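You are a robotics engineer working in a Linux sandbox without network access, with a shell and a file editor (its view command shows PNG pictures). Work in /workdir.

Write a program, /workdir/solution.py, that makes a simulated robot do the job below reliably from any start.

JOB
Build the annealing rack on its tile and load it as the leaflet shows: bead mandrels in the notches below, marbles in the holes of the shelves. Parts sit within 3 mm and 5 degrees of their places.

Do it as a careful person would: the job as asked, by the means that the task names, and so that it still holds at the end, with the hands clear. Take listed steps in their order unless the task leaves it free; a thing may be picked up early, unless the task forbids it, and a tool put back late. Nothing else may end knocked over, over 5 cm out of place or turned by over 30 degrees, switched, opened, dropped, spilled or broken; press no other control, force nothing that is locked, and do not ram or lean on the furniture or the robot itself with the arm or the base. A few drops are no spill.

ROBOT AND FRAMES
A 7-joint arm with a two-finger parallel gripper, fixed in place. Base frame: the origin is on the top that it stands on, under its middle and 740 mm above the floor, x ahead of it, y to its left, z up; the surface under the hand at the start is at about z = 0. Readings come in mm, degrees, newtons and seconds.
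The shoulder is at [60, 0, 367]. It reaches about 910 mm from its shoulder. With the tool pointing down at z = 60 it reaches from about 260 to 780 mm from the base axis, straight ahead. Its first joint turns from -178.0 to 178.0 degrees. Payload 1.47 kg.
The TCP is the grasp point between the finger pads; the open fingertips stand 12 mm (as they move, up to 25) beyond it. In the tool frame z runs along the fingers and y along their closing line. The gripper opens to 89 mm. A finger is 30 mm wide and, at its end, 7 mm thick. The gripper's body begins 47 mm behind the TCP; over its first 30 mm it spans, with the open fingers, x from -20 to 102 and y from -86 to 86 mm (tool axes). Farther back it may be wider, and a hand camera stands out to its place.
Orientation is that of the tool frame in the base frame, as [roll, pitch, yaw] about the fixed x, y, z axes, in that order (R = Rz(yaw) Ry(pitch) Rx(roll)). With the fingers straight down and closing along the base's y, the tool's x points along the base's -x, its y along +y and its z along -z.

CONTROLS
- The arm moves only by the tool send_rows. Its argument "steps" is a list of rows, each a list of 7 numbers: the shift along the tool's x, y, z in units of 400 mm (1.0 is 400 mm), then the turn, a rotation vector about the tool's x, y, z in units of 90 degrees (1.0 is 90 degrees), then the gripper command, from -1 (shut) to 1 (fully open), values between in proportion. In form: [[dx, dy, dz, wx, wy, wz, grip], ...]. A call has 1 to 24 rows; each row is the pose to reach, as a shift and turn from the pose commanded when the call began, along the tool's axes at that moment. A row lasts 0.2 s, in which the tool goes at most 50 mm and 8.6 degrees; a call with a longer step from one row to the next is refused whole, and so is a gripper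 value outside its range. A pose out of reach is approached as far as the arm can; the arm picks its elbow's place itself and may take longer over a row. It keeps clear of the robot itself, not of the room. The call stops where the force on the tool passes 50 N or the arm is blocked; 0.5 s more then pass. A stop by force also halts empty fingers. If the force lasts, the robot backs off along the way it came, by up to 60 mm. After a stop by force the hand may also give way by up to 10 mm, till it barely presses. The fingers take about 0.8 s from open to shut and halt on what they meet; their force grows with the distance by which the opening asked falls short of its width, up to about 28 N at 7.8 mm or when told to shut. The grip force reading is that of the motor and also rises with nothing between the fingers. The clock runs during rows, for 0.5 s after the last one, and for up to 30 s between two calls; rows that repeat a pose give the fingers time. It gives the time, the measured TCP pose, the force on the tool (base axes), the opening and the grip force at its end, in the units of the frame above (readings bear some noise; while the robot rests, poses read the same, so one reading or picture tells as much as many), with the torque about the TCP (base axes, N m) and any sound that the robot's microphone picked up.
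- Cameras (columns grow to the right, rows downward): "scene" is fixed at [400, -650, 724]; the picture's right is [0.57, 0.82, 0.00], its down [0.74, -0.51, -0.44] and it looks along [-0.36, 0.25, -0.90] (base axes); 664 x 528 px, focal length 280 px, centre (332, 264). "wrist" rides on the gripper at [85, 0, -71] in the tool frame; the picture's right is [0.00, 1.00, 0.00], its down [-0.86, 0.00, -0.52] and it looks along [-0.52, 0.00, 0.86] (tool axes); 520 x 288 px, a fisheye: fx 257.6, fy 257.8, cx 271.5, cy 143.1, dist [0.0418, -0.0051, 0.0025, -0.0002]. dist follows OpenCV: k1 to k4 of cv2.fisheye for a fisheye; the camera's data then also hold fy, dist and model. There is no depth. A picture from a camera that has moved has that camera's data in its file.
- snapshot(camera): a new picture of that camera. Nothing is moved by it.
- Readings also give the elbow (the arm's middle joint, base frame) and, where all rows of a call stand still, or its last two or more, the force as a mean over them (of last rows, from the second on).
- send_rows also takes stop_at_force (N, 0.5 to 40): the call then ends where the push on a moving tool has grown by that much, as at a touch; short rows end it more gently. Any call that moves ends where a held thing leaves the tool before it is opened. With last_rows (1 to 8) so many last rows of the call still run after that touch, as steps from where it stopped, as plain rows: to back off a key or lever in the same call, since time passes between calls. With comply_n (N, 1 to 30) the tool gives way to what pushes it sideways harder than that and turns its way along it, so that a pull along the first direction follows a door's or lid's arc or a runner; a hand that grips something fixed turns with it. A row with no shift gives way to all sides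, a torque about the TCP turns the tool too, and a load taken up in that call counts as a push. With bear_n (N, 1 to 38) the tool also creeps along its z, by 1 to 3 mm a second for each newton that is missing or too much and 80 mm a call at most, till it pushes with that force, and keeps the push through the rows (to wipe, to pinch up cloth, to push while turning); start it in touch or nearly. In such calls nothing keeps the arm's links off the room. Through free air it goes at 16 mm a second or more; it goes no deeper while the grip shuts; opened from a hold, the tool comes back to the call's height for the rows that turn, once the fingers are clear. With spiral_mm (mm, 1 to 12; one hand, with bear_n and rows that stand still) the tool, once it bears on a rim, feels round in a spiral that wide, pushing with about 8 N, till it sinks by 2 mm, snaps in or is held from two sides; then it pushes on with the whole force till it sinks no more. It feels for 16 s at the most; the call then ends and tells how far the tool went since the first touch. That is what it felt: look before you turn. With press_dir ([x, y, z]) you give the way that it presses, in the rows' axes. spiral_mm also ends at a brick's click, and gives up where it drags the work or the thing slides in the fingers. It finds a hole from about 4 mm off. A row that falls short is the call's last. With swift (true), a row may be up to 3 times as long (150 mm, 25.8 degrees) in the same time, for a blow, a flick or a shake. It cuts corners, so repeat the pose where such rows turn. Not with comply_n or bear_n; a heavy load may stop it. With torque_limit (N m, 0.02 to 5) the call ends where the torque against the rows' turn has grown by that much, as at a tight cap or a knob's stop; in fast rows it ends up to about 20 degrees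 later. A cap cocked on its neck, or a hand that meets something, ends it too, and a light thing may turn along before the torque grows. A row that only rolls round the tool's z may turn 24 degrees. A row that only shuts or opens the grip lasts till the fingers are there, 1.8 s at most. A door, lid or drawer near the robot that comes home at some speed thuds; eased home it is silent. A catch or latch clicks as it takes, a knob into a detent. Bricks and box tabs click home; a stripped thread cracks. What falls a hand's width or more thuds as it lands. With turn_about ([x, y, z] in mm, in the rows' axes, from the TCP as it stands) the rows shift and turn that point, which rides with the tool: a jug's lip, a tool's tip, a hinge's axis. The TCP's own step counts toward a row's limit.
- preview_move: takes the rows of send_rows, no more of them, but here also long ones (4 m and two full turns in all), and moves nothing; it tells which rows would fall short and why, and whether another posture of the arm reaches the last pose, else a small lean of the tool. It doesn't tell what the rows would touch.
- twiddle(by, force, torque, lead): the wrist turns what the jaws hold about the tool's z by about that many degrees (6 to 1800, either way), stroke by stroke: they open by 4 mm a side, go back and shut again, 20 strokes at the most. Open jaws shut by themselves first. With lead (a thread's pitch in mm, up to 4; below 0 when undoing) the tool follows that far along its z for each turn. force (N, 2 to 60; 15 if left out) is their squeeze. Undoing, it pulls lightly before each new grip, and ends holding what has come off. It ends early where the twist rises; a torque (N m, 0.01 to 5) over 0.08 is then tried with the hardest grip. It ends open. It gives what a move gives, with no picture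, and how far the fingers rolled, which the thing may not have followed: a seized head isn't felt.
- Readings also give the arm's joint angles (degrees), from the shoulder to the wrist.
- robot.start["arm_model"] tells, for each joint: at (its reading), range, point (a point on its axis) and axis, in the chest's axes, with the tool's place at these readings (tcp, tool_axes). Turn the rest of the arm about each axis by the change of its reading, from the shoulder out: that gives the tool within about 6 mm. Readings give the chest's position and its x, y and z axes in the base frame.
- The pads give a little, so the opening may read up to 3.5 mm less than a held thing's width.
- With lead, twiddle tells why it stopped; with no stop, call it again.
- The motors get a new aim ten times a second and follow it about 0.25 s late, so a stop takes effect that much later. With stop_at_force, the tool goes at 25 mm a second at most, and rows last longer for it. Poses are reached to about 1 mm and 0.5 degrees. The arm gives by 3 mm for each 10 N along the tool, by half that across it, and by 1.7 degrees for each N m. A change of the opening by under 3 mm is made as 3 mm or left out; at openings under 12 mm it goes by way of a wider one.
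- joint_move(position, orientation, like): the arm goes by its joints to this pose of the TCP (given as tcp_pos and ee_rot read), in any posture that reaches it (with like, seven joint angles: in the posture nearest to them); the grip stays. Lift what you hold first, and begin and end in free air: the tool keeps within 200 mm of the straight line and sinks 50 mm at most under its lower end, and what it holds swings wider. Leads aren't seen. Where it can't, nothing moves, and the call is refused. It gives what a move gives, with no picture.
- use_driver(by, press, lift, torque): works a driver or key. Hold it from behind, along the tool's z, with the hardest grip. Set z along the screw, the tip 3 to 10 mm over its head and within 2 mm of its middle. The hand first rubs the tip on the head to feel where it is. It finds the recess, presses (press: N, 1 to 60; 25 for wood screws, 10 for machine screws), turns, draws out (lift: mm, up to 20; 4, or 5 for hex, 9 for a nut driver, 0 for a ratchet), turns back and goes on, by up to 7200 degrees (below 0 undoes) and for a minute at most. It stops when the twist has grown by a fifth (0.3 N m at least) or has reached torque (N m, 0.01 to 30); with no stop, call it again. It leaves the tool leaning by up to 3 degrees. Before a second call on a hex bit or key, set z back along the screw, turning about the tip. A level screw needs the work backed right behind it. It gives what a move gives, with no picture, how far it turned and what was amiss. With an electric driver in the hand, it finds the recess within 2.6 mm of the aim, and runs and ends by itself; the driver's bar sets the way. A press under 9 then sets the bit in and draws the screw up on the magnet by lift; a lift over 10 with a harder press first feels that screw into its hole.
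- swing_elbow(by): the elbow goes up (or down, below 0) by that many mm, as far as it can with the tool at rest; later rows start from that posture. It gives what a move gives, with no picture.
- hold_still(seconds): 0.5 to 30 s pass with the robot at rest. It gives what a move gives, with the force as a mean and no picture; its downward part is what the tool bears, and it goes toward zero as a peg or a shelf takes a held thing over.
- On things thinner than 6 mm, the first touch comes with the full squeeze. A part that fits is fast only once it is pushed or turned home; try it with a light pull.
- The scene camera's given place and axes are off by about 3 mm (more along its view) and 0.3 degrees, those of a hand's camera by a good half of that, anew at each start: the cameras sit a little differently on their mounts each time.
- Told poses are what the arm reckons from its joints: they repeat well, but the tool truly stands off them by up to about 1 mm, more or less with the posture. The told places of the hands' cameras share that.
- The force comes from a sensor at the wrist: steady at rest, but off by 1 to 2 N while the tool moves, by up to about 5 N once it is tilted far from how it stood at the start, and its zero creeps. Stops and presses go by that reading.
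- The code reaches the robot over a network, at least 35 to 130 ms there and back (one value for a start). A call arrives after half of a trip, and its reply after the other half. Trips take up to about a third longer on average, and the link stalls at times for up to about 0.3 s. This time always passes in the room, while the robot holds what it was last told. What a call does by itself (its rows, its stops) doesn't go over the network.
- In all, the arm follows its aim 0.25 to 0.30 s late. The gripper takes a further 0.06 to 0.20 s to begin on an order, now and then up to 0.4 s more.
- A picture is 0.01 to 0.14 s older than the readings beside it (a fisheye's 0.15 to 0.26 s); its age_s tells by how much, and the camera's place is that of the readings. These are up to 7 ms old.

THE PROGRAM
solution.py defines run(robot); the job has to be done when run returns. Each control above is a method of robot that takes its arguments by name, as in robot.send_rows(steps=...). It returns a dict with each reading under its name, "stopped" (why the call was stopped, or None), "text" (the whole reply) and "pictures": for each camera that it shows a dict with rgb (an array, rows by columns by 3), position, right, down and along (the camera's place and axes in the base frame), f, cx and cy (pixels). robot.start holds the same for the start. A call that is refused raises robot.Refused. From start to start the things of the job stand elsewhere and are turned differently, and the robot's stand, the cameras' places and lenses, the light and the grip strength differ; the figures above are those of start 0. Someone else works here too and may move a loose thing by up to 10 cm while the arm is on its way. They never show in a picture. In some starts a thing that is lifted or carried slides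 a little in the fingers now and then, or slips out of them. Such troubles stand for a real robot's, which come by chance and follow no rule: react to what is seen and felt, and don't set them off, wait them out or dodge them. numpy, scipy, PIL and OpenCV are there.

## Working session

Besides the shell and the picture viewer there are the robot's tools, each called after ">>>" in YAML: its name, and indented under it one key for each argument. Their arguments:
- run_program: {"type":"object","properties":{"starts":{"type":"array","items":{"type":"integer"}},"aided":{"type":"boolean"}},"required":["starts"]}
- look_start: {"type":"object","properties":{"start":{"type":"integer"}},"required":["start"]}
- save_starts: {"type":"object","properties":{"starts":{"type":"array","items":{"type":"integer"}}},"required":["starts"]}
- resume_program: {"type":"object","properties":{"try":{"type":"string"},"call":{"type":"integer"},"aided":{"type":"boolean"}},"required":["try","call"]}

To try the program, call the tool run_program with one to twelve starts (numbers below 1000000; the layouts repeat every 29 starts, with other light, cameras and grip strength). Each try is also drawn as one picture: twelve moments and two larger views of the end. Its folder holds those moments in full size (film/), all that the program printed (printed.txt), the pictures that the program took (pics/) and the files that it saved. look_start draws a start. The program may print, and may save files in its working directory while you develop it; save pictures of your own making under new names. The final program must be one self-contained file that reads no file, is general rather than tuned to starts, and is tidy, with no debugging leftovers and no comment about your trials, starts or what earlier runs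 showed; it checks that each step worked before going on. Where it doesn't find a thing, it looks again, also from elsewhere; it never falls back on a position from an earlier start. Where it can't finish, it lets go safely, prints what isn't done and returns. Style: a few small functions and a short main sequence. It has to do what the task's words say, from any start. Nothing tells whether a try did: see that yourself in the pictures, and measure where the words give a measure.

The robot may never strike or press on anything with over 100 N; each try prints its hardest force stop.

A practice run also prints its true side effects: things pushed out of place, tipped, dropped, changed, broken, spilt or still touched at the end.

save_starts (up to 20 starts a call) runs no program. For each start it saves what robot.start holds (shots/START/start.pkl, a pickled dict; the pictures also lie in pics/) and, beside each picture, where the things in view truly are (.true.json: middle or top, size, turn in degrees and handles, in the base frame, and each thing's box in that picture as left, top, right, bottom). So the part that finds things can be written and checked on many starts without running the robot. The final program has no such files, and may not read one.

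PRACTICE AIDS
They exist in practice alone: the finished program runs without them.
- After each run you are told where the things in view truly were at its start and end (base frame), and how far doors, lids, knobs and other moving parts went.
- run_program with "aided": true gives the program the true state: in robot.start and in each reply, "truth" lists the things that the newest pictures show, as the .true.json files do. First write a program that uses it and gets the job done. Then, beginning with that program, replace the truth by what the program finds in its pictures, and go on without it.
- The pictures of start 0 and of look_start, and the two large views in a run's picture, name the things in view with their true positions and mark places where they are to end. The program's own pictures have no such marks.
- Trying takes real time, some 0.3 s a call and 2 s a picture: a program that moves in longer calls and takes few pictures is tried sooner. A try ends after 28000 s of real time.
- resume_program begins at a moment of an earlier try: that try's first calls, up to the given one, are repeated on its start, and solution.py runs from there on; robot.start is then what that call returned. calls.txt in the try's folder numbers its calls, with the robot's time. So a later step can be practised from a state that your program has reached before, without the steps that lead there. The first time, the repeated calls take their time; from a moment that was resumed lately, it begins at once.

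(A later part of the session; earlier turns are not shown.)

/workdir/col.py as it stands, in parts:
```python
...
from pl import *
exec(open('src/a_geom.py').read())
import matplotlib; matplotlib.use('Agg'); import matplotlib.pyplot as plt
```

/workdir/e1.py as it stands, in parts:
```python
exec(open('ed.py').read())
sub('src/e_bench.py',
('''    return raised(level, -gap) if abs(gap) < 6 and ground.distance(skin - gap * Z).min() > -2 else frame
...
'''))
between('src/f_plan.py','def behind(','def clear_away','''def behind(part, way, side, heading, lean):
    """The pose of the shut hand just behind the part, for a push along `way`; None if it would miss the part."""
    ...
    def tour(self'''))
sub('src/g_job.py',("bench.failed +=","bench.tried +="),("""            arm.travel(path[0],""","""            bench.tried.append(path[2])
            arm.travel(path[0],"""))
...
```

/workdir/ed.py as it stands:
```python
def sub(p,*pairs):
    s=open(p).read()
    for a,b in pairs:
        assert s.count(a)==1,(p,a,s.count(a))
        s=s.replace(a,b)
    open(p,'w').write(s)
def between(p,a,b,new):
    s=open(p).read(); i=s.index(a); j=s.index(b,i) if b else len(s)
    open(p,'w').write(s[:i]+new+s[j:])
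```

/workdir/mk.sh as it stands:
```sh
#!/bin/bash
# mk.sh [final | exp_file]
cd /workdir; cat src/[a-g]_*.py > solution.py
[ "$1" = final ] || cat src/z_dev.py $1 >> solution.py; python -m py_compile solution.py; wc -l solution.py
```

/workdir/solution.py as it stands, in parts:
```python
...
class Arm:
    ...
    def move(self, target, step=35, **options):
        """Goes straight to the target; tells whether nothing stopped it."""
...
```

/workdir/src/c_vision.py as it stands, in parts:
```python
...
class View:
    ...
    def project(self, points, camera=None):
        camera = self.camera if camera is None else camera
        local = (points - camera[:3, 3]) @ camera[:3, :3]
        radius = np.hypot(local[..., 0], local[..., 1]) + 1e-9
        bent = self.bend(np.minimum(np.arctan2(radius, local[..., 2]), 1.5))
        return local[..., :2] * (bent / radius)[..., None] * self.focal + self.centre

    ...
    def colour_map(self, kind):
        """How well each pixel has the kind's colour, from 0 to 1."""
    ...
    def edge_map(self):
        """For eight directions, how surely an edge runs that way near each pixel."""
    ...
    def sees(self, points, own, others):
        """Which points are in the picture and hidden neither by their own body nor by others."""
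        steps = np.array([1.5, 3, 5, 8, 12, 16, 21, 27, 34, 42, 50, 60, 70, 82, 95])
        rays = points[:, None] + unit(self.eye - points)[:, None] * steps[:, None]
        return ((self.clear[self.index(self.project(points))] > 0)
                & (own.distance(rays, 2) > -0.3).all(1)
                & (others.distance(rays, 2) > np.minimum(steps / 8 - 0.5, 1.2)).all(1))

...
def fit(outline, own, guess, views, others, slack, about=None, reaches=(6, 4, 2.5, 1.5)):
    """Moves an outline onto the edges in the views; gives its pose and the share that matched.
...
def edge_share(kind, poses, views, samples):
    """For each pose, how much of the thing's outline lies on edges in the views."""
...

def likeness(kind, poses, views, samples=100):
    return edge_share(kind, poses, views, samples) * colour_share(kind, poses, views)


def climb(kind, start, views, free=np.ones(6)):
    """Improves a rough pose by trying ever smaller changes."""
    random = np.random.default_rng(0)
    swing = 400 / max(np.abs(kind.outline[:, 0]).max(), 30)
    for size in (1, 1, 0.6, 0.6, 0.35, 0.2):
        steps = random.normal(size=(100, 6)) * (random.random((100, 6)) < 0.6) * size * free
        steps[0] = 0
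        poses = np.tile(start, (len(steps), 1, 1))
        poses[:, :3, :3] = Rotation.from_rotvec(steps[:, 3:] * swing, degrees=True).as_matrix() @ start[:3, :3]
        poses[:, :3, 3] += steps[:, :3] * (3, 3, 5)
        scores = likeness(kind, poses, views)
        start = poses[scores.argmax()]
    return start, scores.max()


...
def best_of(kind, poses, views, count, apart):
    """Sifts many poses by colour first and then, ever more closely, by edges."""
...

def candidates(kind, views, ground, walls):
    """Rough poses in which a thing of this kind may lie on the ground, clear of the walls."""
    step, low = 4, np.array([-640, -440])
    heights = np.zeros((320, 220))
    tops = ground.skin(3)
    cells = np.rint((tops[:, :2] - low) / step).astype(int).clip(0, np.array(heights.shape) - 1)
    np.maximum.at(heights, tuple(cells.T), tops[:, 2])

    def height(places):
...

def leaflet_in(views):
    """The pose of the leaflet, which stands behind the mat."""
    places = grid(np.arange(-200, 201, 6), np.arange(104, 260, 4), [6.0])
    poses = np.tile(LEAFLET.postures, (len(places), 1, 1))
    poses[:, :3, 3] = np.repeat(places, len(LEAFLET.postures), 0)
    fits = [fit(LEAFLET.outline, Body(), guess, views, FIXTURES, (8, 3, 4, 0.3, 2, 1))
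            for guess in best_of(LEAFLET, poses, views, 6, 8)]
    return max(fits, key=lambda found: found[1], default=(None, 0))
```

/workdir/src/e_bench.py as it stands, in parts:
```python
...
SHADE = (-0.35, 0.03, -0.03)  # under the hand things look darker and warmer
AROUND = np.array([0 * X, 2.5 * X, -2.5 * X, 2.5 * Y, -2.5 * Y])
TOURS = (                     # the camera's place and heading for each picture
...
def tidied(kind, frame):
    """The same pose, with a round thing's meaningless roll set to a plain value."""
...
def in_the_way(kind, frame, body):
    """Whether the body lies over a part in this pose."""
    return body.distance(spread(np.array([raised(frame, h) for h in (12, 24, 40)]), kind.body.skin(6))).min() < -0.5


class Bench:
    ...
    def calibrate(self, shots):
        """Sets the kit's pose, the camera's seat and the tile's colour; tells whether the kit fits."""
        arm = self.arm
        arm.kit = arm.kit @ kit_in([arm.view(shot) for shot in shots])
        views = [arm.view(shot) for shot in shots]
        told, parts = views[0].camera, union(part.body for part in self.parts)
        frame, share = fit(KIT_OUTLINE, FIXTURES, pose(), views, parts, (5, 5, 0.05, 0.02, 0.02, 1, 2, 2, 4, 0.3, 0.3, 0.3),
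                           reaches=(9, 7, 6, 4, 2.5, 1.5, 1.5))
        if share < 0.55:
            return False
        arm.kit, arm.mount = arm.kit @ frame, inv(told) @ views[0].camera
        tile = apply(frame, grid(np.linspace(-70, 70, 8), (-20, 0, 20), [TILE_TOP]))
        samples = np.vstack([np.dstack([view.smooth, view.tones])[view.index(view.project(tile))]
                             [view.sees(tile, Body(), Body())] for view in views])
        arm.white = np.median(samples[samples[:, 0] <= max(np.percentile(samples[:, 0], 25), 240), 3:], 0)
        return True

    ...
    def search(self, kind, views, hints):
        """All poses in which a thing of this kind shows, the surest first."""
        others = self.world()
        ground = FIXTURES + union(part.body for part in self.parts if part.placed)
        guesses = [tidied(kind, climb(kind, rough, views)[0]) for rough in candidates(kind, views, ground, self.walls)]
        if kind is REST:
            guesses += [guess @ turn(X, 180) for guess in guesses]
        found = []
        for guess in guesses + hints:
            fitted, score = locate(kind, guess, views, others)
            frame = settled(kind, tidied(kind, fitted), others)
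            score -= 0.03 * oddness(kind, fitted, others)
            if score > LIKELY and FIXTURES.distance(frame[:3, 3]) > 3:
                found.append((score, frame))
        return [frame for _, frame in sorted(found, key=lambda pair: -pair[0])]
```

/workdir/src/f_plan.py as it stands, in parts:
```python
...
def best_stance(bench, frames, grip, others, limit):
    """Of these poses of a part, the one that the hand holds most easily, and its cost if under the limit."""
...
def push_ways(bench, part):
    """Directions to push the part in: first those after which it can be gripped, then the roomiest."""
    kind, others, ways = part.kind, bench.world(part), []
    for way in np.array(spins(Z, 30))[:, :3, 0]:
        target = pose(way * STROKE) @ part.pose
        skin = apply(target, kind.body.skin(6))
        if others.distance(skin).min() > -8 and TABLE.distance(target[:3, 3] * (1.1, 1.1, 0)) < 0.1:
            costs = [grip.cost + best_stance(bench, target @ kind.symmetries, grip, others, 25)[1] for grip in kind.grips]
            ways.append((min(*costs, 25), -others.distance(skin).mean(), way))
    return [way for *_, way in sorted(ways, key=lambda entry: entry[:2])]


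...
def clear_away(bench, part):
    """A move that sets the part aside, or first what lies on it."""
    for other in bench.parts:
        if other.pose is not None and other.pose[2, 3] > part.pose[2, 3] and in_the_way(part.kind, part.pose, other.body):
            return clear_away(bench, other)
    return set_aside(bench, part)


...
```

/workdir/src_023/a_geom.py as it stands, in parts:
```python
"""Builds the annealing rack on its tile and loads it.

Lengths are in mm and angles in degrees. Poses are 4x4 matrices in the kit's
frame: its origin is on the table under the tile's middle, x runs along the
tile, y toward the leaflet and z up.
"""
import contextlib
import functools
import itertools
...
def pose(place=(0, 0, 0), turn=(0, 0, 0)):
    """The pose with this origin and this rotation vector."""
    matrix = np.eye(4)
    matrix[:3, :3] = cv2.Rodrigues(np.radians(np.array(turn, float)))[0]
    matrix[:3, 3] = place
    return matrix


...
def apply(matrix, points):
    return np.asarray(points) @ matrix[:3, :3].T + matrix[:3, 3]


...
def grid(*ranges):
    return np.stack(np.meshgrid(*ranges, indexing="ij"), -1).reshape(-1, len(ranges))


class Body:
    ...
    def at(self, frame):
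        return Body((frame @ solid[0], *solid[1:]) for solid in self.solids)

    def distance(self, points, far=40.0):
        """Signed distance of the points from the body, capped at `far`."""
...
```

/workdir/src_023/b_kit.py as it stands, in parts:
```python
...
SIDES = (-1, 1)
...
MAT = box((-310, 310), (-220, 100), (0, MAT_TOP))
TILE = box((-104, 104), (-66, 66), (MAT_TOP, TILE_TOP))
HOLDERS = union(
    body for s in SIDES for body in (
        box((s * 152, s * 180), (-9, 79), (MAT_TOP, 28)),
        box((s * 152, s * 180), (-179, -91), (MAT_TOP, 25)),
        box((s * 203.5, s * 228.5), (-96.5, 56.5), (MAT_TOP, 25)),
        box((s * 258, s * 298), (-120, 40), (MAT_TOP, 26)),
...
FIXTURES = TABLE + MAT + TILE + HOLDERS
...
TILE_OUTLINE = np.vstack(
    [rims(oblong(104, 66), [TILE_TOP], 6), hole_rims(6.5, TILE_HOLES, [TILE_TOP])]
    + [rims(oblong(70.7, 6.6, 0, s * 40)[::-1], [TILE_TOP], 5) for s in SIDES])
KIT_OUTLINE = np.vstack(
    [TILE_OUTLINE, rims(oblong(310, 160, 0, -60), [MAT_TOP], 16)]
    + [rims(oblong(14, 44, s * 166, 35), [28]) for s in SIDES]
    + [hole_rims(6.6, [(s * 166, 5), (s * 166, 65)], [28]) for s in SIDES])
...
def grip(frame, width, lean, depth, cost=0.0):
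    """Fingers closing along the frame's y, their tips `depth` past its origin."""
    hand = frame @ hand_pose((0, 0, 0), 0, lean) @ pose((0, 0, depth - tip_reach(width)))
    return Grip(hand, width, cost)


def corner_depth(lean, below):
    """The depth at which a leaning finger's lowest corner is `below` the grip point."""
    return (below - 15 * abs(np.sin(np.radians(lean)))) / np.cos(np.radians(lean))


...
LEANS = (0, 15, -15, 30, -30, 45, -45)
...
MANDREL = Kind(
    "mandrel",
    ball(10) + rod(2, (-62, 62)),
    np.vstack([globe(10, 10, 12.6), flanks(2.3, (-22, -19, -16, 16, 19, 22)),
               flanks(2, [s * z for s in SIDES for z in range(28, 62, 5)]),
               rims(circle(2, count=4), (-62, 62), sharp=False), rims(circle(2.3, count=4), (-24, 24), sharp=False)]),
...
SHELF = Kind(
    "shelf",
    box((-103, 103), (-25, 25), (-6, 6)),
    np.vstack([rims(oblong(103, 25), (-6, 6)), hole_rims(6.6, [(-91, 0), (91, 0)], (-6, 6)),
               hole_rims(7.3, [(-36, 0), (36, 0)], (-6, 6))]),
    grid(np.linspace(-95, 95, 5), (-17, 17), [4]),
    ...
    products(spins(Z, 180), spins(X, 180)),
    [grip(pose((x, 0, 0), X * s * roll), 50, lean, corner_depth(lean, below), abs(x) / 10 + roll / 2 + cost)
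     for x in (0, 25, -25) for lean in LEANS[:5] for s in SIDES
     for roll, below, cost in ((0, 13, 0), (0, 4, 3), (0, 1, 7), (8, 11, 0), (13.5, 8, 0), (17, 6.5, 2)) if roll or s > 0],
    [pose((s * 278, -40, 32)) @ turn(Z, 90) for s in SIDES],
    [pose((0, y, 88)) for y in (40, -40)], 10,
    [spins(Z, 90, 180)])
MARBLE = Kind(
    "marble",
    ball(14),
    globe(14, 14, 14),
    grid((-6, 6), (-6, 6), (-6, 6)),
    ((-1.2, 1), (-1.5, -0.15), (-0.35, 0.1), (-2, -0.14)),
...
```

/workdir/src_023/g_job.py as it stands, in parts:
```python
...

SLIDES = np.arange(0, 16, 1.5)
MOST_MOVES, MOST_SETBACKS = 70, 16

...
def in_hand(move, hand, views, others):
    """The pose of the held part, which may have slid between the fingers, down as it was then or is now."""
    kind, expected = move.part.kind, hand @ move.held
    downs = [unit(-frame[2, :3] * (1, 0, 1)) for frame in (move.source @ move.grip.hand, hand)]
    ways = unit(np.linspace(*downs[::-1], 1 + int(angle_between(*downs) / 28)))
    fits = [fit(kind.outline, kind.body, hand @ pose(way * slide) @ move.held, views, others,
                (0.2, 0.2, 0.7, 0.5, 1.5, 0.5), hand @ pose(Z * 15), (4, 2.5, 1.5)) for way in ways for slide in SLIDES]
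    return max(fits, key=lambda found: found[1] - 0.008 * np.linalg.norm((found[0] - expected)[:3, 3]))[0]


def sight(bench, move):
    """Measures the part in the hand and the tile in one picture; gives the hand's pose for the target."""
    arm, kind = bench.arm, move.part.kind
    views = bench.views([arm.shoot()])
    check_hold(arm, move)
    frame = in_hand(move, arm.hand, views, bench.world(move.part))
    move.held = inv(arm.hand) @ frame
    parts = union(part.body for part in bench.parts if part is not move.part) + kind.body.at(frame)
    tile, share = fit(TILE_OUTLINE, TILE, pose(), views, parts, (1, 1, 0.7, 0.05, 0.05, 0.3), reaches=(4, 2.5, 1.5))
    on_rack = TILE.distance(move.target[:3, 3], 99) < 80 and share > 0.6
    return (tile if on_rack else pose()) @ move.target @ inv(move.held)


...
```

```bash
cd /workdir && export OMP_NUM_THREADS=1 OPENBLAS_NUM_THREADS=1 && cp -r src src_024 && cp solution.py v/solution_024.py && python - <<'E'
from ed import *
sub('src/a_geom.py',
('''"""Builds the annealing rack on its tile and loads it.

Lengths''','''"""Builds the annealing rack on its tile and loads it.

The robot finds the kit and its parts by fitting their outlines to pictures.
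It then fills the rack's places in the leaflet's order: rests, mandrels, posts,
shelves, marbles. Each move is checked by sight and touch, and after a setback
the robot looks the table over again and plans from what it sees.

Lengths'''))
sub('src/b_kit.py',
("""    [grip(pose((x, 0, 0), X * s * roll), 50, lean, corner_depth(lean, below), abs(x) / 10 + roll / 2 + cost)
     for x in (0, 25, -25) for lean in LEANS[:5] for s in SIDES
     for roll, below, cost in ((0, 13, 0), (0, 4, 3), (0, 1, 7), (8, 11, 0), (13.5, 8, 0), (17, 6.5, 2)) if roll or s > 0],
""","""    [grip(pose((x, 0, 0), X * s * roll), 50, lean, corner_depth(lean, below), abs(x) / 10 + roll / 2 + cost)
     for x in (0, 25, -25) for lean in LEANS[:5] for s in SIDES
     for roll, below, cost in ((0, 13, 0), (0, 4, 3), (0, 1, 7), (8, 11, 0), (13.5, 8, 0), (17, 6.5, 2))
     if roll or s > 0],
"""))
between('src/c_vision.py','def candidates(','def leaflet_in(','''def relief(ground):
    """A function that gives the height of the ground under any places."""
    step, low = 4, np.array([-640, -440])
    heights = np.zeros((320, 220))

    def cells(places):
        index = np.rint((places[..., :2] - low) / step).astype(int).clip(0, np.array(heights.shape) - 1)
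        return index[..., 0], index[..., 1]

    tops = ground.skin(3)
    np.maximum.at(heights, cells(tops), tops[:, 2])
    return lambda places: heights[cells(places)]


def telling_places(kind, views, height, walls):
    """The places on the table over which the kind's colour shows, with edges near by."""
    places = grid(np.arange(-500, 501, 5), np.arange(-285, 301, 5), [0.0])
    places = places[walls.distance(places + 20 * Z) > 8]
    columns = places[:, None] + (height(places)[:, None] + np.arange(2, 45, 8))[..., None] * Z
    hits, seen = 0, 0.3
    for view in views:
        index = view.index(view.project(columns))
        busy = cv2.dilate(view.edge_map().max(-1), np.ones((17, 17))) > 0.35
        hits = hits + (cv2.blur(view.colour_map(kind), (5, 5)) * busy * view.clear)[index]
        seen = seen + view.clear[index]
    return places[(hits / seen).max(1) > 0.45]


def candidates(kind, views, ground, walls):
    """Rough poses in which a thing of this kind may lie on the ground, clear of the walls."""
    height = relief(ground)
    places = telling_places(kind, views, height, walls)
    skin, poses = kind.body.skin(8), []
    for posture in kind.postures:
        points = apply(posture, skin)
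        points = points[np.argsort(points[:, 2])[:len(points) // 2:1 + len(points) // 60]]
        batch = np.tile(posture, (len(places), 1, 1))
        batch[:, :3, 3] = places + (height(places[:, None] + points) - points[:, 2]).max(1)[:, None] * Z
        poses.append(batch)
    return best_of(kind, np.concatenate(poses), views, 20, 14)


def contrast(tones):
    tones = np.float32(tones * (1, 2, 2))
    return np.clip(cv2.GaussianBlur(tones, (0, 0), 1.5) - cv2.GaussianBlur(tones, (0, 0), 10), -0.4, 0.4)


def kit_pattern(span):
    """The tones of the packed kit on its table, from above."""
    layers = [(MAT, (-0.8, -0.06, 0.16)), (HOLDERS, (-0.3, 0.2, -0.28)), (TILE, (0, 0, 0))]
    layers += [(kind.body.at(home), tone) for kind, tone in
               ((SHELF, (0, 0, 0)), (MARBLE, (0, -0.35, 0)), (MANDREL, (0, -0.2, 0.5))) for home in kind.homes]
    pattern = np.tile(np.float32([0, -0.06, 0.11]), (len(span), len(span), 1))
    for body, tone in layers:
        pattern[body.distance(grid(span, span, (12, 22, 32))).reshape(len(span), len(span), 3).min(-1) < 1] = tone
    return pattern


def from_above(views, span):
    """The contrasts in the views, laid together on a plane just over the table."""
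    plane, scene = grid(span, span, [22.0]).reshape(len(span), len(span), 3), 0
    for view in views:
        index = view.index(view.project(plane))
        scene = scene + contrast(np.maximum(view.tones[index], (-1.2, -1, -1))) * view.clear[index][..., None]
    return np.float32(scene + np.random.default_rng(0).normal(0, 0.02, scene.shape))


def kit_in(views):
    """The kit's rough pose in the views' frame, by its pattern of colours."""
    span = np.arange(-1100, 1101, 5)
    scene, pattern = from_above(views, span), contrast(kit_pattern(np.arange(-400, 401, 5)))
    best, middle = (-1, None), len(pattern) // 2
    for yaw in np.arange(0, 360, 2.5):
        turned = cv2.warpAffine(pattern, cv2.getRotationMatrix2D((middle, middle), yaw, 1), pattern.shape[:2])
        _, score, _, (column, row) = cv2.minMaxLoc(cv2.matchTemplate(scene, turned, cv2.TM_CCORR_NORMED))
        if score > best[0]:
            best = score, pose((span[row + middle], span[column + middle], 0), Z * yaw)
    return best[1]


''')
sub('src/e_bench.py',
("""        frame, share = fit(KIT_OUTLINE, FIXTURES, pose(), views, parts, (5, 5, 0.05, 0.02, 0.02, 1, 2, 2, 4, 0.3, 0.3, 0.3),
                           reaches=(9, 7, 6, 4, 2.5, 1.5, 1.5))
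""","""        frame, share = fit(KIT_OUTLINE, FIXTURES, pose(), views, parts, KIT_SLACK + MOUNT_SLACK,
                           reaches=(9, 7, 6, 4, 2.5, 1.5, 1.5))
"""),
("""AROUND = np.array(""","""KIT_SLACK = (5, 5, 0.05, 0.02, 0.02, 1)
MOUNT_SLACK = (2, 2, 4, 0.3, 0.3, 0.3)
AROUND = np.array("""),
("""        guesses = [tidied(kind, climb(kind, rough, views)[0]) for rough in candidates(kind, views, ground, self.walls)]
""","""        guesses = [tidied(kind, climb(kind, rough, views)) for rough in candidates(kind, views, ground, self.walls)]
"""))
sub('src/c_vision.py',
("def climb(kind, start, views, free=np.ones(6)):","def climb(kind, start, views):"),
("(random.random((100, 6)) < 0.6) * size * free","(random.random((100, 6)) < 0.6) * size"),
("""        scores = likeness(kind, poses, views)
        start = poses[scores.argmax()]
    return start, scores.max()
""","""        start = poses[likeness(kind, poses, views).argmax()]
    return start
"""),
("def likeness(kind, poses, views, samples=100):\n    return edge_share(kind, poses, views, samples) *","def likeness(kind, poses, views):\n    return edge_share(kind, poses, views, 100) *"))
sub('src/f_plan.py',
("""            costs = [grip.cost + best_stance(bench, target @ kind.symmetries, grip, others, 25)[1] for grip in kind.grips]
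""","""            frames = target @ kind.symmetries
            costs = [grip.cost + best_stance(bench, frames, grip, others, 25)[1] for grip in kind.grips]
"""),
("""        if other.pose is not None and other.pose[2, 3] > part.pose[2, 3] and in_the_way(part.kind, part.pose, other.body):
""","""        higher = other.pose is not None and other.pose[2, 3] > part.pose[2, 3]
        if higher and in_the_way(part.kind, part.pose, other.body):
"""))
sub('src/g_job.py',
("""    fits = [fit(kind.outline, kind.body, hand @ pose(way * slide) @ move.held, views, others,
                (0.2, 0.2, 0.7, 0.5, 1.5, 0.5), hand @ pose(Z * 15), (4, 2.5, 1.5)) for way in ways for slide in SLIDES]
""","""    guesses = [hand @ pose(way * slide) @ move.held for way in ways for slide in SLIDES]
    fits = [fit(kind.outline, kind.body, guess, views, others, HELD_SLACK, hand @ pose(Z * 15), FINE)
            for guess in guesses]
"""),
("""    tile, share = fit(TILE_OUTLINE, TILE, pose(), views, parts, (1, 1, 0.7, 0.05, 0.05, 0.3), reaches=(4, 2.5, 1.5))
""","""    tile, share = fit(TILE_OUTLINE, TILE, pose(), views, parts, TILE_SLACK, reaches=FINE)
"""),
("""SLIDES = np.arange(0, 16, 1.5)
""","""SLIDES = np.arange(0, 16, 1.5)        # how far a held part may have slid
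FINE = (4, 2.5, 1.5)                  # the reaches of a fit that starts from a good guess
HELD_SLACK = (0.2, 0.2, 0.7, 0.5, 1.5, 0.5)
TILE_SLACK = (1, 1, 0.7, 0.05, 0.05, 0.3)
"""))
E
./mk.sh final; grep -n "ndimage" solution.py; awk 'length>120' solution.py; timeout 500 python t_sv.py 019_start33 020_start55 2>&1 | cut -c1-250
```

```text
1613 solution.py
19:from scipy import ndimage
019_start33 lf0.93 w(9,-7,-10) 23s | rest | mand | post 73/92 76/86 76/84 66/96 false 37/98(-230,-224,33) | shel 80/98 81/98 | marb
020_start55 lf0.93 w(-5,11,-12) 24s | rest | mand | post 78/97 78/97 80/89 68/98 false 54/98(-173,140,33) | shel 84/98 85/98 false 54/89(-140,190,48) | marb 62/92
```

```bash
cd /workdir && sed -i '/^from scipy import ndimage$/d' src/a_geom.py && ./mk.sh
```

```text
1718 solution.py
```

>>> run_program:
  starts: [93,101,103,106,107,115,100,98]
  aided: false

```text
start 93: the program ran to its end; ended at 1419 s after 911 calls; force stops 0; side effects: none; picture: runs/025_start93/film.png
truly, at the start (base frame, mm): notched mandrel rest middle [257.0, -706.0, 35.0], turned 180.0 degrees; narrow kiln shelf middle [277.0, -768.0, 32.0], turned 180.0 degrees; notched mandrel rest middle [257.0, -274.0, 35.0], turned 180.0 degrees; narrow kiln shelf middle [277.0, -212.0, 32.0], turned 180.0 degrees; kiln post middle [278.0, -652.0, 50.0], turned 118.0 degrees; sea swirl marble middle [402.0, -656.0, 37.0], turned 90.0 degrees; bead mandrel middle [417.0, -560.0, 33.0], turned 90.0 degrees; kiln post middle [276.0, -344.0, 50.0], turned -98.0 degrees; sea swirl marble middle [402.0, -324.0, 37.0], turned 90.0 degrees; bead mandrel middle [417.0, -420.0, 33.0], turned 90.0 degrees; kiln post middle [100.0, -586.0, 11.0], turned -105.0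 degrees; sea swirl marble middle [342.0, -656.0, 37.0], turned 90.0 degrees; bead mandrel middle [367.0, -560.0, 33.0], turned 90.0 degrees; kiln post middle [90.0, -236.0, 11.0], turned 90.0 degrees; sea swirl marble middle [342.0, -324.0, 37.0], turned 90.0 degrees; bead mandrel middle [367.0, -420.0, 33.0], turned 90.0 degrees
truly, at the end (base frame, mm): notched mandrel rest middle [277.0, -491.0, 37.0], turned 90.0 degrees; narrow kiln shelf middle [278.0, -491.0, 88.0], turned 90.0 degrees; narrow kiln shelf middle [197.0, -491.0, 88.0], turned 90.0 degrees; kiln post middle [197.0, -400.0, 56.0], turned 88.0 degrees; sea swirl marble middle [402.0, -656.0, 37.0], turned 90.0 degrees; bead mandrel middle [239.0, -509.0, 46.0], turned -180.0 degrees; kiln post middle [197.0, -582.0, 56.0], turned -144.0 degrees; sea swirl marble middle [197.0, -455.0, 105.0], turned 74.0 degrees; bead mandrel middle [238.0, -437.0, 46.0], turned 179.0 degrees; kiln post middle [277.0, -399.0, 56.0], turned -83.0 degrees; sea swirl marble middle [197.0, -527.0, 105.0], turned 74.0 degrees; bead mandrel middle [237.0, -545.0, 46.0], turned -180.0 degrees; kiln post middle [277.0, -582.0, 56.0], turned 162.0 degrees; sea swirl marble middle [278.0, -527.0, 105.0], turned 106.0 degrees; bead mandrel middle [237.0, -473.0, 46.0], turned -180.0 degrees; rack tile middle [237.0, -490.0, 22.0], turned 90.0 degrees
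Setback: the fingers met something at the marble
Setback: the fingers met something at the marble
Setback: the fingers met something at the marble
Setback: the fingers met something at the marble
Setback: the fingers met something at the marble
Setback: the fingers met something at the marble
Setback: the fingers met something at the marble
Setback: the fingers met something at the marble
Setback: the fingers met something at the marble
Setback: the fingers met something at the marble
Setback: the fingers met something at the marble
Setback: the fingers met something at the marble
Setback: the fingers met something at the marble
Setback: the fingers met something at the marble
Setback: the fingers met something at the marble
Setback: the fingers met something at the marble
Not in place: marble

start 101: the program ran to its end; ended at 1593 s after 1027 calls; force stops 0; side effects: none; picture: runs/025_start101/film.png
truly, at the start (base frame, mm): notched mandrel rest middle [716.0, -282.0, 35.0], turned -135.0 degrees; narrow kiln shelf middle [774.0, -312.0, 32.0], turned -135.0 degrees; notched mandrel rest middle [411.0, 23.0, 35.0], turned -135.0 degrees; narrow kiln shelf middle [381.0, 81.0, 32.0], turned -135.0 degrees; kiln post middle [804.0, -191.0, 50.0], turned 40.0 degrees; sea swirl marble middle [784.0, -144.0, 37.0], turned 135.0 degrees; bead mandrel middle [726.0, -65.0, 33.0], turned 135.0 degrees; kiln post middle [514.0, -361.0, 11.0], turned -131.0 degrees; sea swirl marble middle [549.0, 91.0, 37.0], turned 135.0 degrees; bead mandrel middle [627.0, 33.0, 33.0], turned 135.0 degrees; kiln post middle [859.0, -184.0, 50.0], turned -169.0 degrees; sea swirl marble middle [741.0, -186.0, 37.0], turned 135.0 degrees; bead mandrel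 middle [691.0, -101.0, 33.0], turned 135.0 degrees; kiln post middle [322.0, -108.0, 11.0], turned 120.0 degrees; sea swirl marble middle [506.0, 48.0, 37.0], turned 135.0 degrees; bead mandrel middle [592.0, -2.0, 33.0], turned 135.0 degrees
truly, at the end (base frame, mm): notched mandrel rest middle [579.0, -116.0, 37.0], turned 135.0 degrees; narrow kiln shelf middle [579.0, -115.0, 88.0], turned 135.0 degrees; narrow kiln shelf middle [522.0, -172.0, 88.0], turned 135.0 degrees; kiln post middle [586.0, -237.0, 56.0], turned 10.0 degrees; sea swirl marble middle [784.0, -144.0, 37.0], turned 135.0 degrees; bead mandrel middle [563.0, -157.0, 46.0], turned -135.0 degrees; kiln post middle [643.0, -180.0, 56.0], turned -146.0 degrees; sea swirl marble middle [497.0, -147.0, 105.0], turned 105.0 degrees; bead mandrel middle [512.0, -106.0, 46.0], turned -135.0 degrees; kiln post middle [457.0, -107.0, 56.0], turned 131.0 degrees; sea swirl marble middle [548.0, -197.0, 105.0], turned 135.0 degrees; bead mandrel middle [589.0, -182.0, 46.0], turned -135.0 degrees; kiln post middle [514.0, -51.0, 56.0], turned -56.0 degrees; sea swirl marble middle [605.0, -141.0, 105.0], turned 150.0 degrees; bead mandrel middle [537.0, -132.0, 46.0], turned -135.0 degrees; rack tile middle [550.0, -144.0, 22.0], turned 135.0 degrees
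Setback: the shelf does not go in
Setback: the fingers met something at the marble
Setback: the fingers met something at the marble
Setback: the fingers met something at the marble
Setback: the fingers met something at the marble
Setback: the fingers met something at the marble
Setback: the fingers met something at the marble
Setback: the fingers met something at the marble
Setback: the fingers met something at the marble
Setback: the fingers met something at the marble
Setback: the fingers met something at the marble
Setback: the fingers met something at the marble
Setback: the fingers met something at the marble
Setback: the fingers met something at the marble
Setback: the fingers met something at the marble
Setback: the fingers met something at the marble
Not in place: marble

start 103: the program ran to its end; ended at 852 s after 500 calls; force stops 0; side effects: none; picture: runs/025_start103/film.png
truly, at the start (base frame, mm): notched mandrel rest middle [257.0, -606.0, 35.0], turned 180.0 degrees; narrow kiln shelf middle [277.0, -668.0, 32.0], turned 180.0 degrees; notched mandrel rest middle [257.0, -174.0, 35.0], turned 180.0 degrees; narrow kiln shelf middle [277.0, -112.0, 32.0], turned 180.0 degrees; kiln post middle [147.0, -618.0, 50.0], turned -80.0 degrees; sea swirl marble middle [402.0, -556.0, 37.0], turned 90.0 degrees; bead mandrel middle [417.0, -460.0, 33.0], turned 90.0 degrees; kiln post middle [455.0, -404.0, 50.0], turned 83.0 degrees; sea swirl marble middle [402.0, -224.0, 37.0], turned 90.0 degrees; bead mandrel middle [417.0, -320.0, 33.0], turned 90.0 degrees; kiln post middle [414.0, -635.0, 50.0], turned -13.0 degrees; sea swirl marble middle [342.0, -556.0, 37.0], turned 90.0 degrees; bead mandrel middle [367.0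, -460.0, 33.0], turned 90.0 degrees; kiln post middle [77.0, -167.0, 11.0], turned -82.0 degrees; sea swirl marble middle [342.0, -224.0, 37.0], turned 90.0 degrees; bead mandrel middle [367.0, -320.0, 33.0], turned 90.0 degrees
truly, at the end (base frame, mm): narrow kiln shelf middle [197.0, -391.0, 88.0], turned 90.0 degrees; notched mandrel rest middle [277.0, -391.0, 37.0], turned 90.0 degrees; narrow kiln shelf middle [277.0, -390.0, 88.0], turned 90.0 degrees; kiln post middle [197.0, -482.0, 56.0], turned -94.0 degrees; sea swirl marble middle [277.0, -426.0, 105.0], turned 91.0 degrees; bead mandrel middle [238.0, -409.0, 46.0], turned -180.0 degrees; kiln post middle [197.0, -300.0, 56.0], turned 39.0 degrees; sea swirl marble middle [197.0, -427.0, 105.0], turned 60.0 degrees; bead mandrel middle [237.0, -337.0, 46.0], turned -180.0 degrees; kiln post middle [277.0, -481.0, 56.0], turned -41.0 degrees; sea swirl marble middle [197.0, -355.0, 105.0], turned 91.0 degrees; bead mandrel middle [237.0, -446.0, 46.0], turned -180.0 degrees; kiln post middle [276.0, -299.0, 56.0], turned 34.0 degrees; sea swirl marble middle [277.0, -354.0, 105.0], turned 46.0 degrees; bead mandrel middle [237.0, -373.0, 46.0], turned -180.0 degrees; rack tile middle [237.0, -390.0, 22.0], turned 90.0 degrees
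Setback: there was no room to grip the post
The rack is built and loaded.

start 106: the program ran to its end; ended at 693 s after 462 calls; force stops 0; side effects: none; picture: runs/025_start106/film.png
truly, at the start (base frame, mm): notched mandrel rest middle [610.0, -247.0, 35.0], turned -135.0 degrees; narrow kiln shelf middle [668.0, -276.0, 32.0], turned -135.0 degrees; notched mandrel rest middle [305.0, 59.0, 35.0], turned -135.0 degrees; narrow kiln shelf middle [275.0, 117.0, 32.0], turned -135.0 degrees; kiln post middle [615.0, -190.0, 50.0], turned 127.0 degrees; sea swirl marble middle [677.0, -109.0, 37.0], turned 135.0 degrees; bead mandrel middle [620.0, -30.0, 33.0], turned 135.0 degrees; kiln post middle [305.0, -159.0, 21.0], turned 171.0 degrees; sea swirl marble middle [443.0, 126.0, 37.0], turned 135.0 degrees; bead mandrel middle [521.0, 69.0, 33.0], turned 135.0 degrees; kiln post middle [721.0, -125.0, 50.0], turned -157.0 degrees; sea swirl marble middle [635.0, -151.0, 37.0], turned 135.0 degrees; bead mandrel middle [585.0, -66.0, 33.0], turned 135.0 degrees; kiln post middle [367.0, 11.0, 50.0], turned 179.0 degrees; sea swirl marble middle [400.0, 84.0, 37.0], turned 135.0 degrees; bead mandrel middle [486.0, 33.0, 33.0], turned 135.0 degrees
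truly, at the end (base frame, mm): narrow kiln shelf middle [416.0, -136.0, 88.0], turned 135.0 degrees; notched mandrel rest middle [473.0, -80.0, 37.0], turned 135.0 degrees; narrow kiln shelf middle [473.0, -79.0, 88.0], turned 135.0 degrees; kiln post middle [480.0, -201.0, 56.0], turned 97.0 degrees; sea swirl marble middle [498.0, -104.0, 105.0], turned 138.0 degrees; bead mandrel middle [459.0, -121.0, 46.0], turned -135.0 degrees; kiln post middle [408.0, -15.0, 56.0], turned 118.0 degrees; sea swirl marble middle [391.0, -111.0, 105.0], turned 106.0 degrees; bead mandrel middle [406.0, -70.0, 46.0], turned -135.0 degrees; kiln post middle [351.0, -72.0, 56.0], turned 171.0 degrees; sea swirl marble middle [442.0, -162.0, 105.0], turned 135.0 degrees; bead mandrel middle [483.0, -146.0, 46.0], turned -135.0 degrees; kiln post middle [537.0, -144.0, 56.0], turned 119.0 degrees; sea swirl marble middle [447.0, -54.0, 105.0], turned 89.0 degrees; bead mandrel middle [431.0, -96.0, 46.0], turned -135.0 degrees; rack tile middle [444.0, -108.0, 22.0], turned 135.0 degrees
The rack is built and loaded.

start 107: the program ran to its end; ended at 1415 s after 908 calls; force stops 0; side effects: none; picture: runs/025_start107/film.png
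truly, at the start (base frame, mm): notched mandrel rest middle [257.0, -706.0, 35.0], turned 180.0 degrees; narrow kiln shelf middle [277.0, -768.0, 32.0], turned 180.0 degrees; notched mandrel rest middle [257.0, -274.0, 35.0], turned 180.0 degrees; narrow kiln shelf middle [277.0, -212.0, 32.0], turned 180.0 degrees; kiln post middle [263.0, -336.0, 50.0], turned -69.0 degrees; sea swirl marble middle [402.0, -656.0, 37.0], turned 90.0 degrees; bead mandrel middle [417.0, -560.0, 33.0], turned 90.0 degrees; kiln post middle [94.0, -284.0, 11.0], turned -88.0 degrees; sea swirl marble middle [402.0, -324.0, 37.0], turned 90.0 degrees; bead mandrel middle [417.0, -420.0, 33.0], turned 90.0 degrees; kiln post middle [99.0, -579.0, 11.0], turned 89.0 degrees; sea swirl marble middle [342.0, -656.0, 37.0], turned 90.0 degrees; bead mandrel middle [367.0, -560.0, 33.0], turned 90.0 degrees; kiln post middle [328.0, -399.0, 50.0], turned -99.0 degrees; sea swirl marble middle [342.0, -324.0, 37.0], turned 90.0 degrees; bead mandrel middle [367.0, -420.0, 33.0], turned 90.0 degrees
truly, at the end (base frame, mm): notched mandrel rest middle [277.0, -491.0, 37.0], turned 90.0 degrees; narrow kiln shelf middle [278.0, -491.0, 88.0], turned 90.0 degrees; narrow kiln shelf middle [197.0, -490.0, 88.0], turned 90.0 degrees; kiln post middle [197.0, -400.0, 56.0], turned -114.0 degrees; sea swirl marble middle [402.0, -656.0, 37.0], turned 90.0 degrees; bead mandrel middle [237.0, -509.0, 46.0], turned 180.0 degrees; kiln post middle [277.0, -400.0, 56.0], turned 48.0 degrees; sea swirl marble middle [197.0, -454.0, 105.0], turned 73.0 degrees; bead mandrel middle [237.0, -473.0, 46.0], turned 180.0 degrees; kiln post middle [277.0, -581.0, 56.0], turned 143.0 degrees; sea swirl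 marble middle [198.0, -526.0, 105.0], turned 75.0 degrees; bead mandrel middle [237.0, -545.0, 46.0], turned -180.0 degrees; kiln post middle [197.0, -582.0, 56.0], turned -146.0 degrees; sea swirl marble middle [278.0, -527.0, 105.0], turned 105.0 degrees; bead mandrel middle [238.0, -437.0, 46.0], turned -180.0 degrees; rack tile middle [237.0, -490.0, 22.0], turned 90.0 degrees
Setback: the fingers met something at the marble
Setback: the fingers met something at the marble
Setback: the fingers met something at the marble
Setback: the fingers met something at the marble
Setback: the fingers met something at the marble
Setback: the fingers met something at the marble
Setback: the fingers met something at the marble
Setback: the fingers met something at the marble
Setback: the fingers met something at the marble
Setback: the fingers met something at the marble
Setback: the fingers met something at the marble
Setback: the fingers met something at the marble
Setback: the fingers met something at the marble
Setback: the fingers met something at the marble
Setback: the fingers met something at the marble
Setback: the fingers met something at the marble
Not in place: marble

start 115: the program ran to its end; ended at 1424 s after 687 calls; force stops 0; side effects: setter post on the floor; picture: runs/025_start115/film.png
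truly, at the start (base frame, mm): notched mandrel rest middle [257.0, -606.0, 35.0], turned 180.0 degrees; narrow kiln shelf middle [277.0, -668.0, 32.0], turned 180.0 degrees; notched mandrel rest middle [257.0, -174.0, 35.0], turned 180.0 degrees; narrow kiln shelf middle [277.0, -112.0, 32.0], turned 180.0 degrees; kiln post middle [453.0, -333.0, 50.0], turned 9.0 degrees; sea swirl marble middle [402.0, -556.0, 37.0], turned 90.0 degrees; bead mandrel middle [417.0, -460.0, 33.0], turned 90.0 degrees; kiln post middle [290.0, -246.0, 50.0], turned 35.0 degrees; sea swirl marble middle [402.0, -224.0, 37.0], turned 90.0 degrees; bead mandrel middle [417.0, -320.0, 33.0], turned 90.0 degrees; kiln post middle [147.0, -538.0, 50.0], turned 171.0 degrees; sea swirl marble middle [342.0, -556.0, 37.0], turned 90.0 degrees; bead mandrel middle [367.0, -460.0, 33.0], turned 90.0 degrees; kiln post middle [145.0, -196.0, 50.0], turned -146.0 degrees; sea swirl marble middle [342.0, -224.0, 37.0], turned 90.0 degrees; bead mandrel middle [367.0, -320.0, 33.0], turned 90.0 degrees
truly, at the end (base frame, mm): notched mandrel rest middle [197.0, -391.0, 37.0], turned 90.0 degrees; narrow kiln shelf middle [277.0, -668.0, 32.0], turned 180.0 degrees; notched mandrel rest middle [277.0, -391.0, 37.0], turned 90.0 degrees; narrow kiln shelf middle [277.0, -112.0, 32.0], turned 180.0 degrees; sea swirl marble middle [402.0, -556.0, 37.0], turned 90.0 degrees; bead mandrel middle [238.0, -409.0, 46.0], turned 180.0 degrees; kiln post middle [197.0, -300.0, 56.0], turned 5.0 degrees; sea swirl marble middle [402.0, -224.0, 37.0], turned 90.0 degrees; bead mandrel middle [238.0, -336.0, 46.0], turned 0.0 degrees; kiln post middle [197.0, -481.0, 56.0], turned 155.0 degrees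; sea swirl marble middle [342.0, -556.0, 37.0], turned 90.0 degrees; bead mandrel middle [237.0, -444.0, 46.0], turned -180.0 degrees; kiln post middle [277.0, -482.0, 56.0], turned -176.0 degrees; sea swirl marble middle [342.0, -224.0, 37.0], turned 90.0 degrees; bead mandrel middle [237.0, -374.0, 46.0], turned 180.0 degrees; rack tile middle [237.0, -390.0, 22.0], turned 90.0 degrees
Setback: the fingers met something at the mandrel
Setback: the fingers met something at the mandrel
Setback: the fingers met something at the mandrel
Setback: the fingers met something at the mandrel
Setback: the post is not where it was
Setback: no post is in sight
Setback: the post is not where it was
Setback: no post is in sight
Setback: the post is not where it was
Setback: no post is in sight
Setback: no post is in sight
Setback: no post is in sight
dev cap

start 100: the program crashed; ended at 687 s after 384 calls; force stops 0; side effects: none; picture: runs/025_start100/film.png
truly, at the start (base frame, mm): notched mandrel rest middle [798.0, -188.0, 32.0], turned 108.0 degrees; narrow kiln shelf middle [704.0, -312.0, 32.0], turned -135.0 degrees; notched mandrel rest middle [340.0, 23.0, 35.0], turned -135.0 degrees; narrow kiln shelf middle [310.0, 81.0, 32.0], turned -135.0 degrees; kiln post middle [314.0, -184.0, 11.0], turned 139.0 degrees; sea swirl marble middle [713.0, -144.0, 37.0], turned 135.0 degrees; bead mandrel middle [656.0, -65.0, 33.0], turned 135.0 degrees; kiln post middle [294.0, -117.0, 36.0], turned -43.0 degrees; sea swirl marble middle [478.0, 91.0, 37.0], turned 135.0 degrees; bead mandrel middle [556.0, 33.0, 33.0], turned 135.0 degrees; kiln post middle [600.0, -134.0, 50.0], turned -129.0 degrees; sea swirl marble middle [670.0, -186.0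, 37.0], turned 135.0 degrees; bead mandrel middle [620.0, -101.0, 33.0], turned 135.0 degrees; kiln post middle [197.0, -69.0, 11.0], turned -47.0 degrees; sea swirl marble middle [436.0, 48.0, 37.0], turned 135.0 degrees; bead mandrel middle [521.0, -2.0, 33.0], turned 135.0 degrees
truly, at the end (base frame, mm): notched mandrel rest middle [508.0, -115.0, 37.0], turned 135.0 degrees; narrow kiln shelf middle [704.0, -312.0, 32.0], turned -135.0 degrees; notched mandrel rest middle [451.0, -172.0, 37.0], turned 135.0 degrees; narrow kiln shelf middle [310.0, 81.0, 32.0], turned -135.0 degrees; kiln post middle [387.0, -107.0, 56.0], turned -170.0 degrees; sea swirl marble middle [713.0, -144.0, 37.0], turned 135.0 degrees; bead mandrel middle [468.0, -130.0, 46.0], turned -135.0 degrees; kiln post middle [515.0, -236.0, 56.0], turned -57.0 degrees; sea swirl marble middle [478.0, 91.0, 37.0], turned 135.0 degrees; bead mandrel middle [493.0, -157.0, 46.0], turned -135.0 degrees; kiln post middle [572.0, -180.0, 56.0], turned 18.0 degrees; sea swirl marble middle [670.0, -186.0, 37.0], turned 135.0 degrees; bead mandrel middle [442.0, -105.0, 46.0], turned -135.0 degrees; kiln post middle [197.0, -68.0, 11.0], turned -47.0 degrees; sea swirl marble middle [436.0, 48.0, 37.0], turned 135.0 degrees; bead mandrel middle [518.0, -181.0, 46.0], turned -135.0 degrees
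Setback: the post is not where it was
Setback: the post did not stay where it was put
Setback: there is no clear way
Traceback (most recent call last):
  File "solution.py", line 1709, in run
    _run(robot)
    ~~~~^^^^^^^
  File "solution.py", line 1610, in run
    build(bench)
    ~~~~~^^^^^^^
  File "solution.py", line 1593, in build
    bench.survey()
    ~~~~~~~~~~~~^^
  File "solution.py", line 1142, in survey
    self.take_stock(self.views(shots))
    ~~~~~~~~~~~~~~~^^^^^^^^^^^^^^^^^^^
  File "solution.py", line 1625, in new
    try: r = old(*a, **k)
             ~~~^^^^^^^^^
  File "solution.py", line 1159, in take_stock
    frame, score = locate(part.kind, part.pose, views, self.world(part))
                   ~~~~~~^^^^^^^^^^^^^^^^^^^^^^^^^^^^^^^^^^^^^^^^^^^^^^^
  File "solution.py", line 1625, in new
    try: r = old(*a, **k)
             ~~~^^^^^^^^^
  File "solution.py", line 1041, in locate
    fits = [fit(kind.outline, kind.body, pose(shift) @ guess, views, others, slack, about) for shift in shifts]
            ~~~^^^^^^^^^^^^^^^^^^^^^^^^^^^^^^^^^^^^^^^^^^^^^^^^^^^^^^^^^^^^^^^^^^^^^^^^^^^
  File "solution.py", line 1625, in new
    try: r = old(*a, **k)
             ~~~^^^^^^^^^
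  File "solution.py", line 567, in fit
    weights = np.concatenate([match[3] for match in matches])
ValueError: need at least one array to concatenate

start 98: the program ran to its end; ended at 1437 s after 926 calls; force stops 0; side effects: none; picture: runs/025_start98/film.png
truly, at the start (base frame, mm): notched mandrel rest middle [755.0, -41.0, 32.0], turned 140.0 degrees; narrow kiln shelf middle [774.0, -312.0, 32.0], turned -135.0 degrees; notched mandrel rest middle [411.0, 23.0, 35.0], turned -135.0 degrees; narrow kiln shelf middle [381.0, 81.0, 32.0], turned -135.0 degrees; kiln post middle [684.0, -249.0, 50.0], turned 14.0 degrees; sea swirl marble middle [784.0, -144.0, 37.0], turned 135.0 degrees; bead mandrel middle [726.0, -65.0, 33.0], turned 135.0 degrees; kiln post middle [456.0, -42.0, 50.0], turned 78.0 degrees; sea swirl marble middle [549.0, 91.0, 37.0], turned 135.0 degrees; bead mandrel middle [627.0, 33.0, 33.0], turned 135.0 degrees; kiln post middle [735.0, -263.0, 53.0], turned 83.0 degrees; sea swirl marble middle [741.0, -186.0, 37.0], turned 135.0 degrees; bead mandrel middle [691.0, -101.0, 33.0], turned 135.0 degrees; kiln post middle [383.0, -169.0, 11.0], turned -43.0 degrees; sea swirl marble middle [506.0, 48.0, 37.0], turned 135.0 degrees; bead mandrel middle [592.0, -2.0, 33.0], turned 135.0 degrees
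truly, at the end (base frame, mm): notched mandrel rest middle [522.0, -173.0, 37.0], turned 135.0 degrees; narrow kiln shelf middle [578.0, -114.0, 88.0], turned 135.0 degrees; notched mandrel rest middle [579.0, -116.0, 37.0], turned 135.0 degrees; narrow kiln shelf middle [522.0, -171.0, 88.0], turned 135.0 degrees; kiln post middle [586.0, -236.0, 56.0], turned -14.0 degrees; sea swirl marble middle [784.0, -144.0, 37.0], turned 135.0 degrees; bead mandrel middle [563.0, -156.0, 46.0], turned -135.0 degrees; kiln post middle [458.0, -107.0, 56.0], turned 34.0 degrees; sea swirl marble middle [496.0, -146.0, 105.0], turned 103.0 degrees; bead mandrel middle [512.0, -106.0, 46.0], turned -135.0 degrees; kiln post middle [643.0, -179.0, 56.0], turned 83.0 degrees; sea swirl marble middle [547.0, -196.0, 105.0], turned 135.0 degrees; bead mandrel middle [589.0, -183.0, 46.0], turned -135.0 degrees; kiln post middle [514.0, -50.0, 56.0], turned -33.0 degrees; sea swirl marble middle [603.0, -140.0, 105.0], turned 153.0 degrees; bead mandrel middle [538.0, -132.0, 46.0], turned -135.0 degrees
Setback: the fingers met something at the post
Setback: the fingers met something at the marble
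Setback: the fingers met something at the marble
Setback: the fingers met something at the marble
Setback: the fingers met something at the marble
Setback: the fingers met something at the marble
Setback: the fingers met something at the marble
Setback: the fingers met something at the marble
Setback: the fingers met something at the marble
Setback: the fingers met something at the marble
Setback: the fingers met something at the marble
Setback: the fingers met something at the marble
Setback: the fingers met something at the marble
Setback: the fingers met something at the marble
Setback: the fingers met something at the marble
Setback: the fingers met something at the marble
Not in place: marble
```

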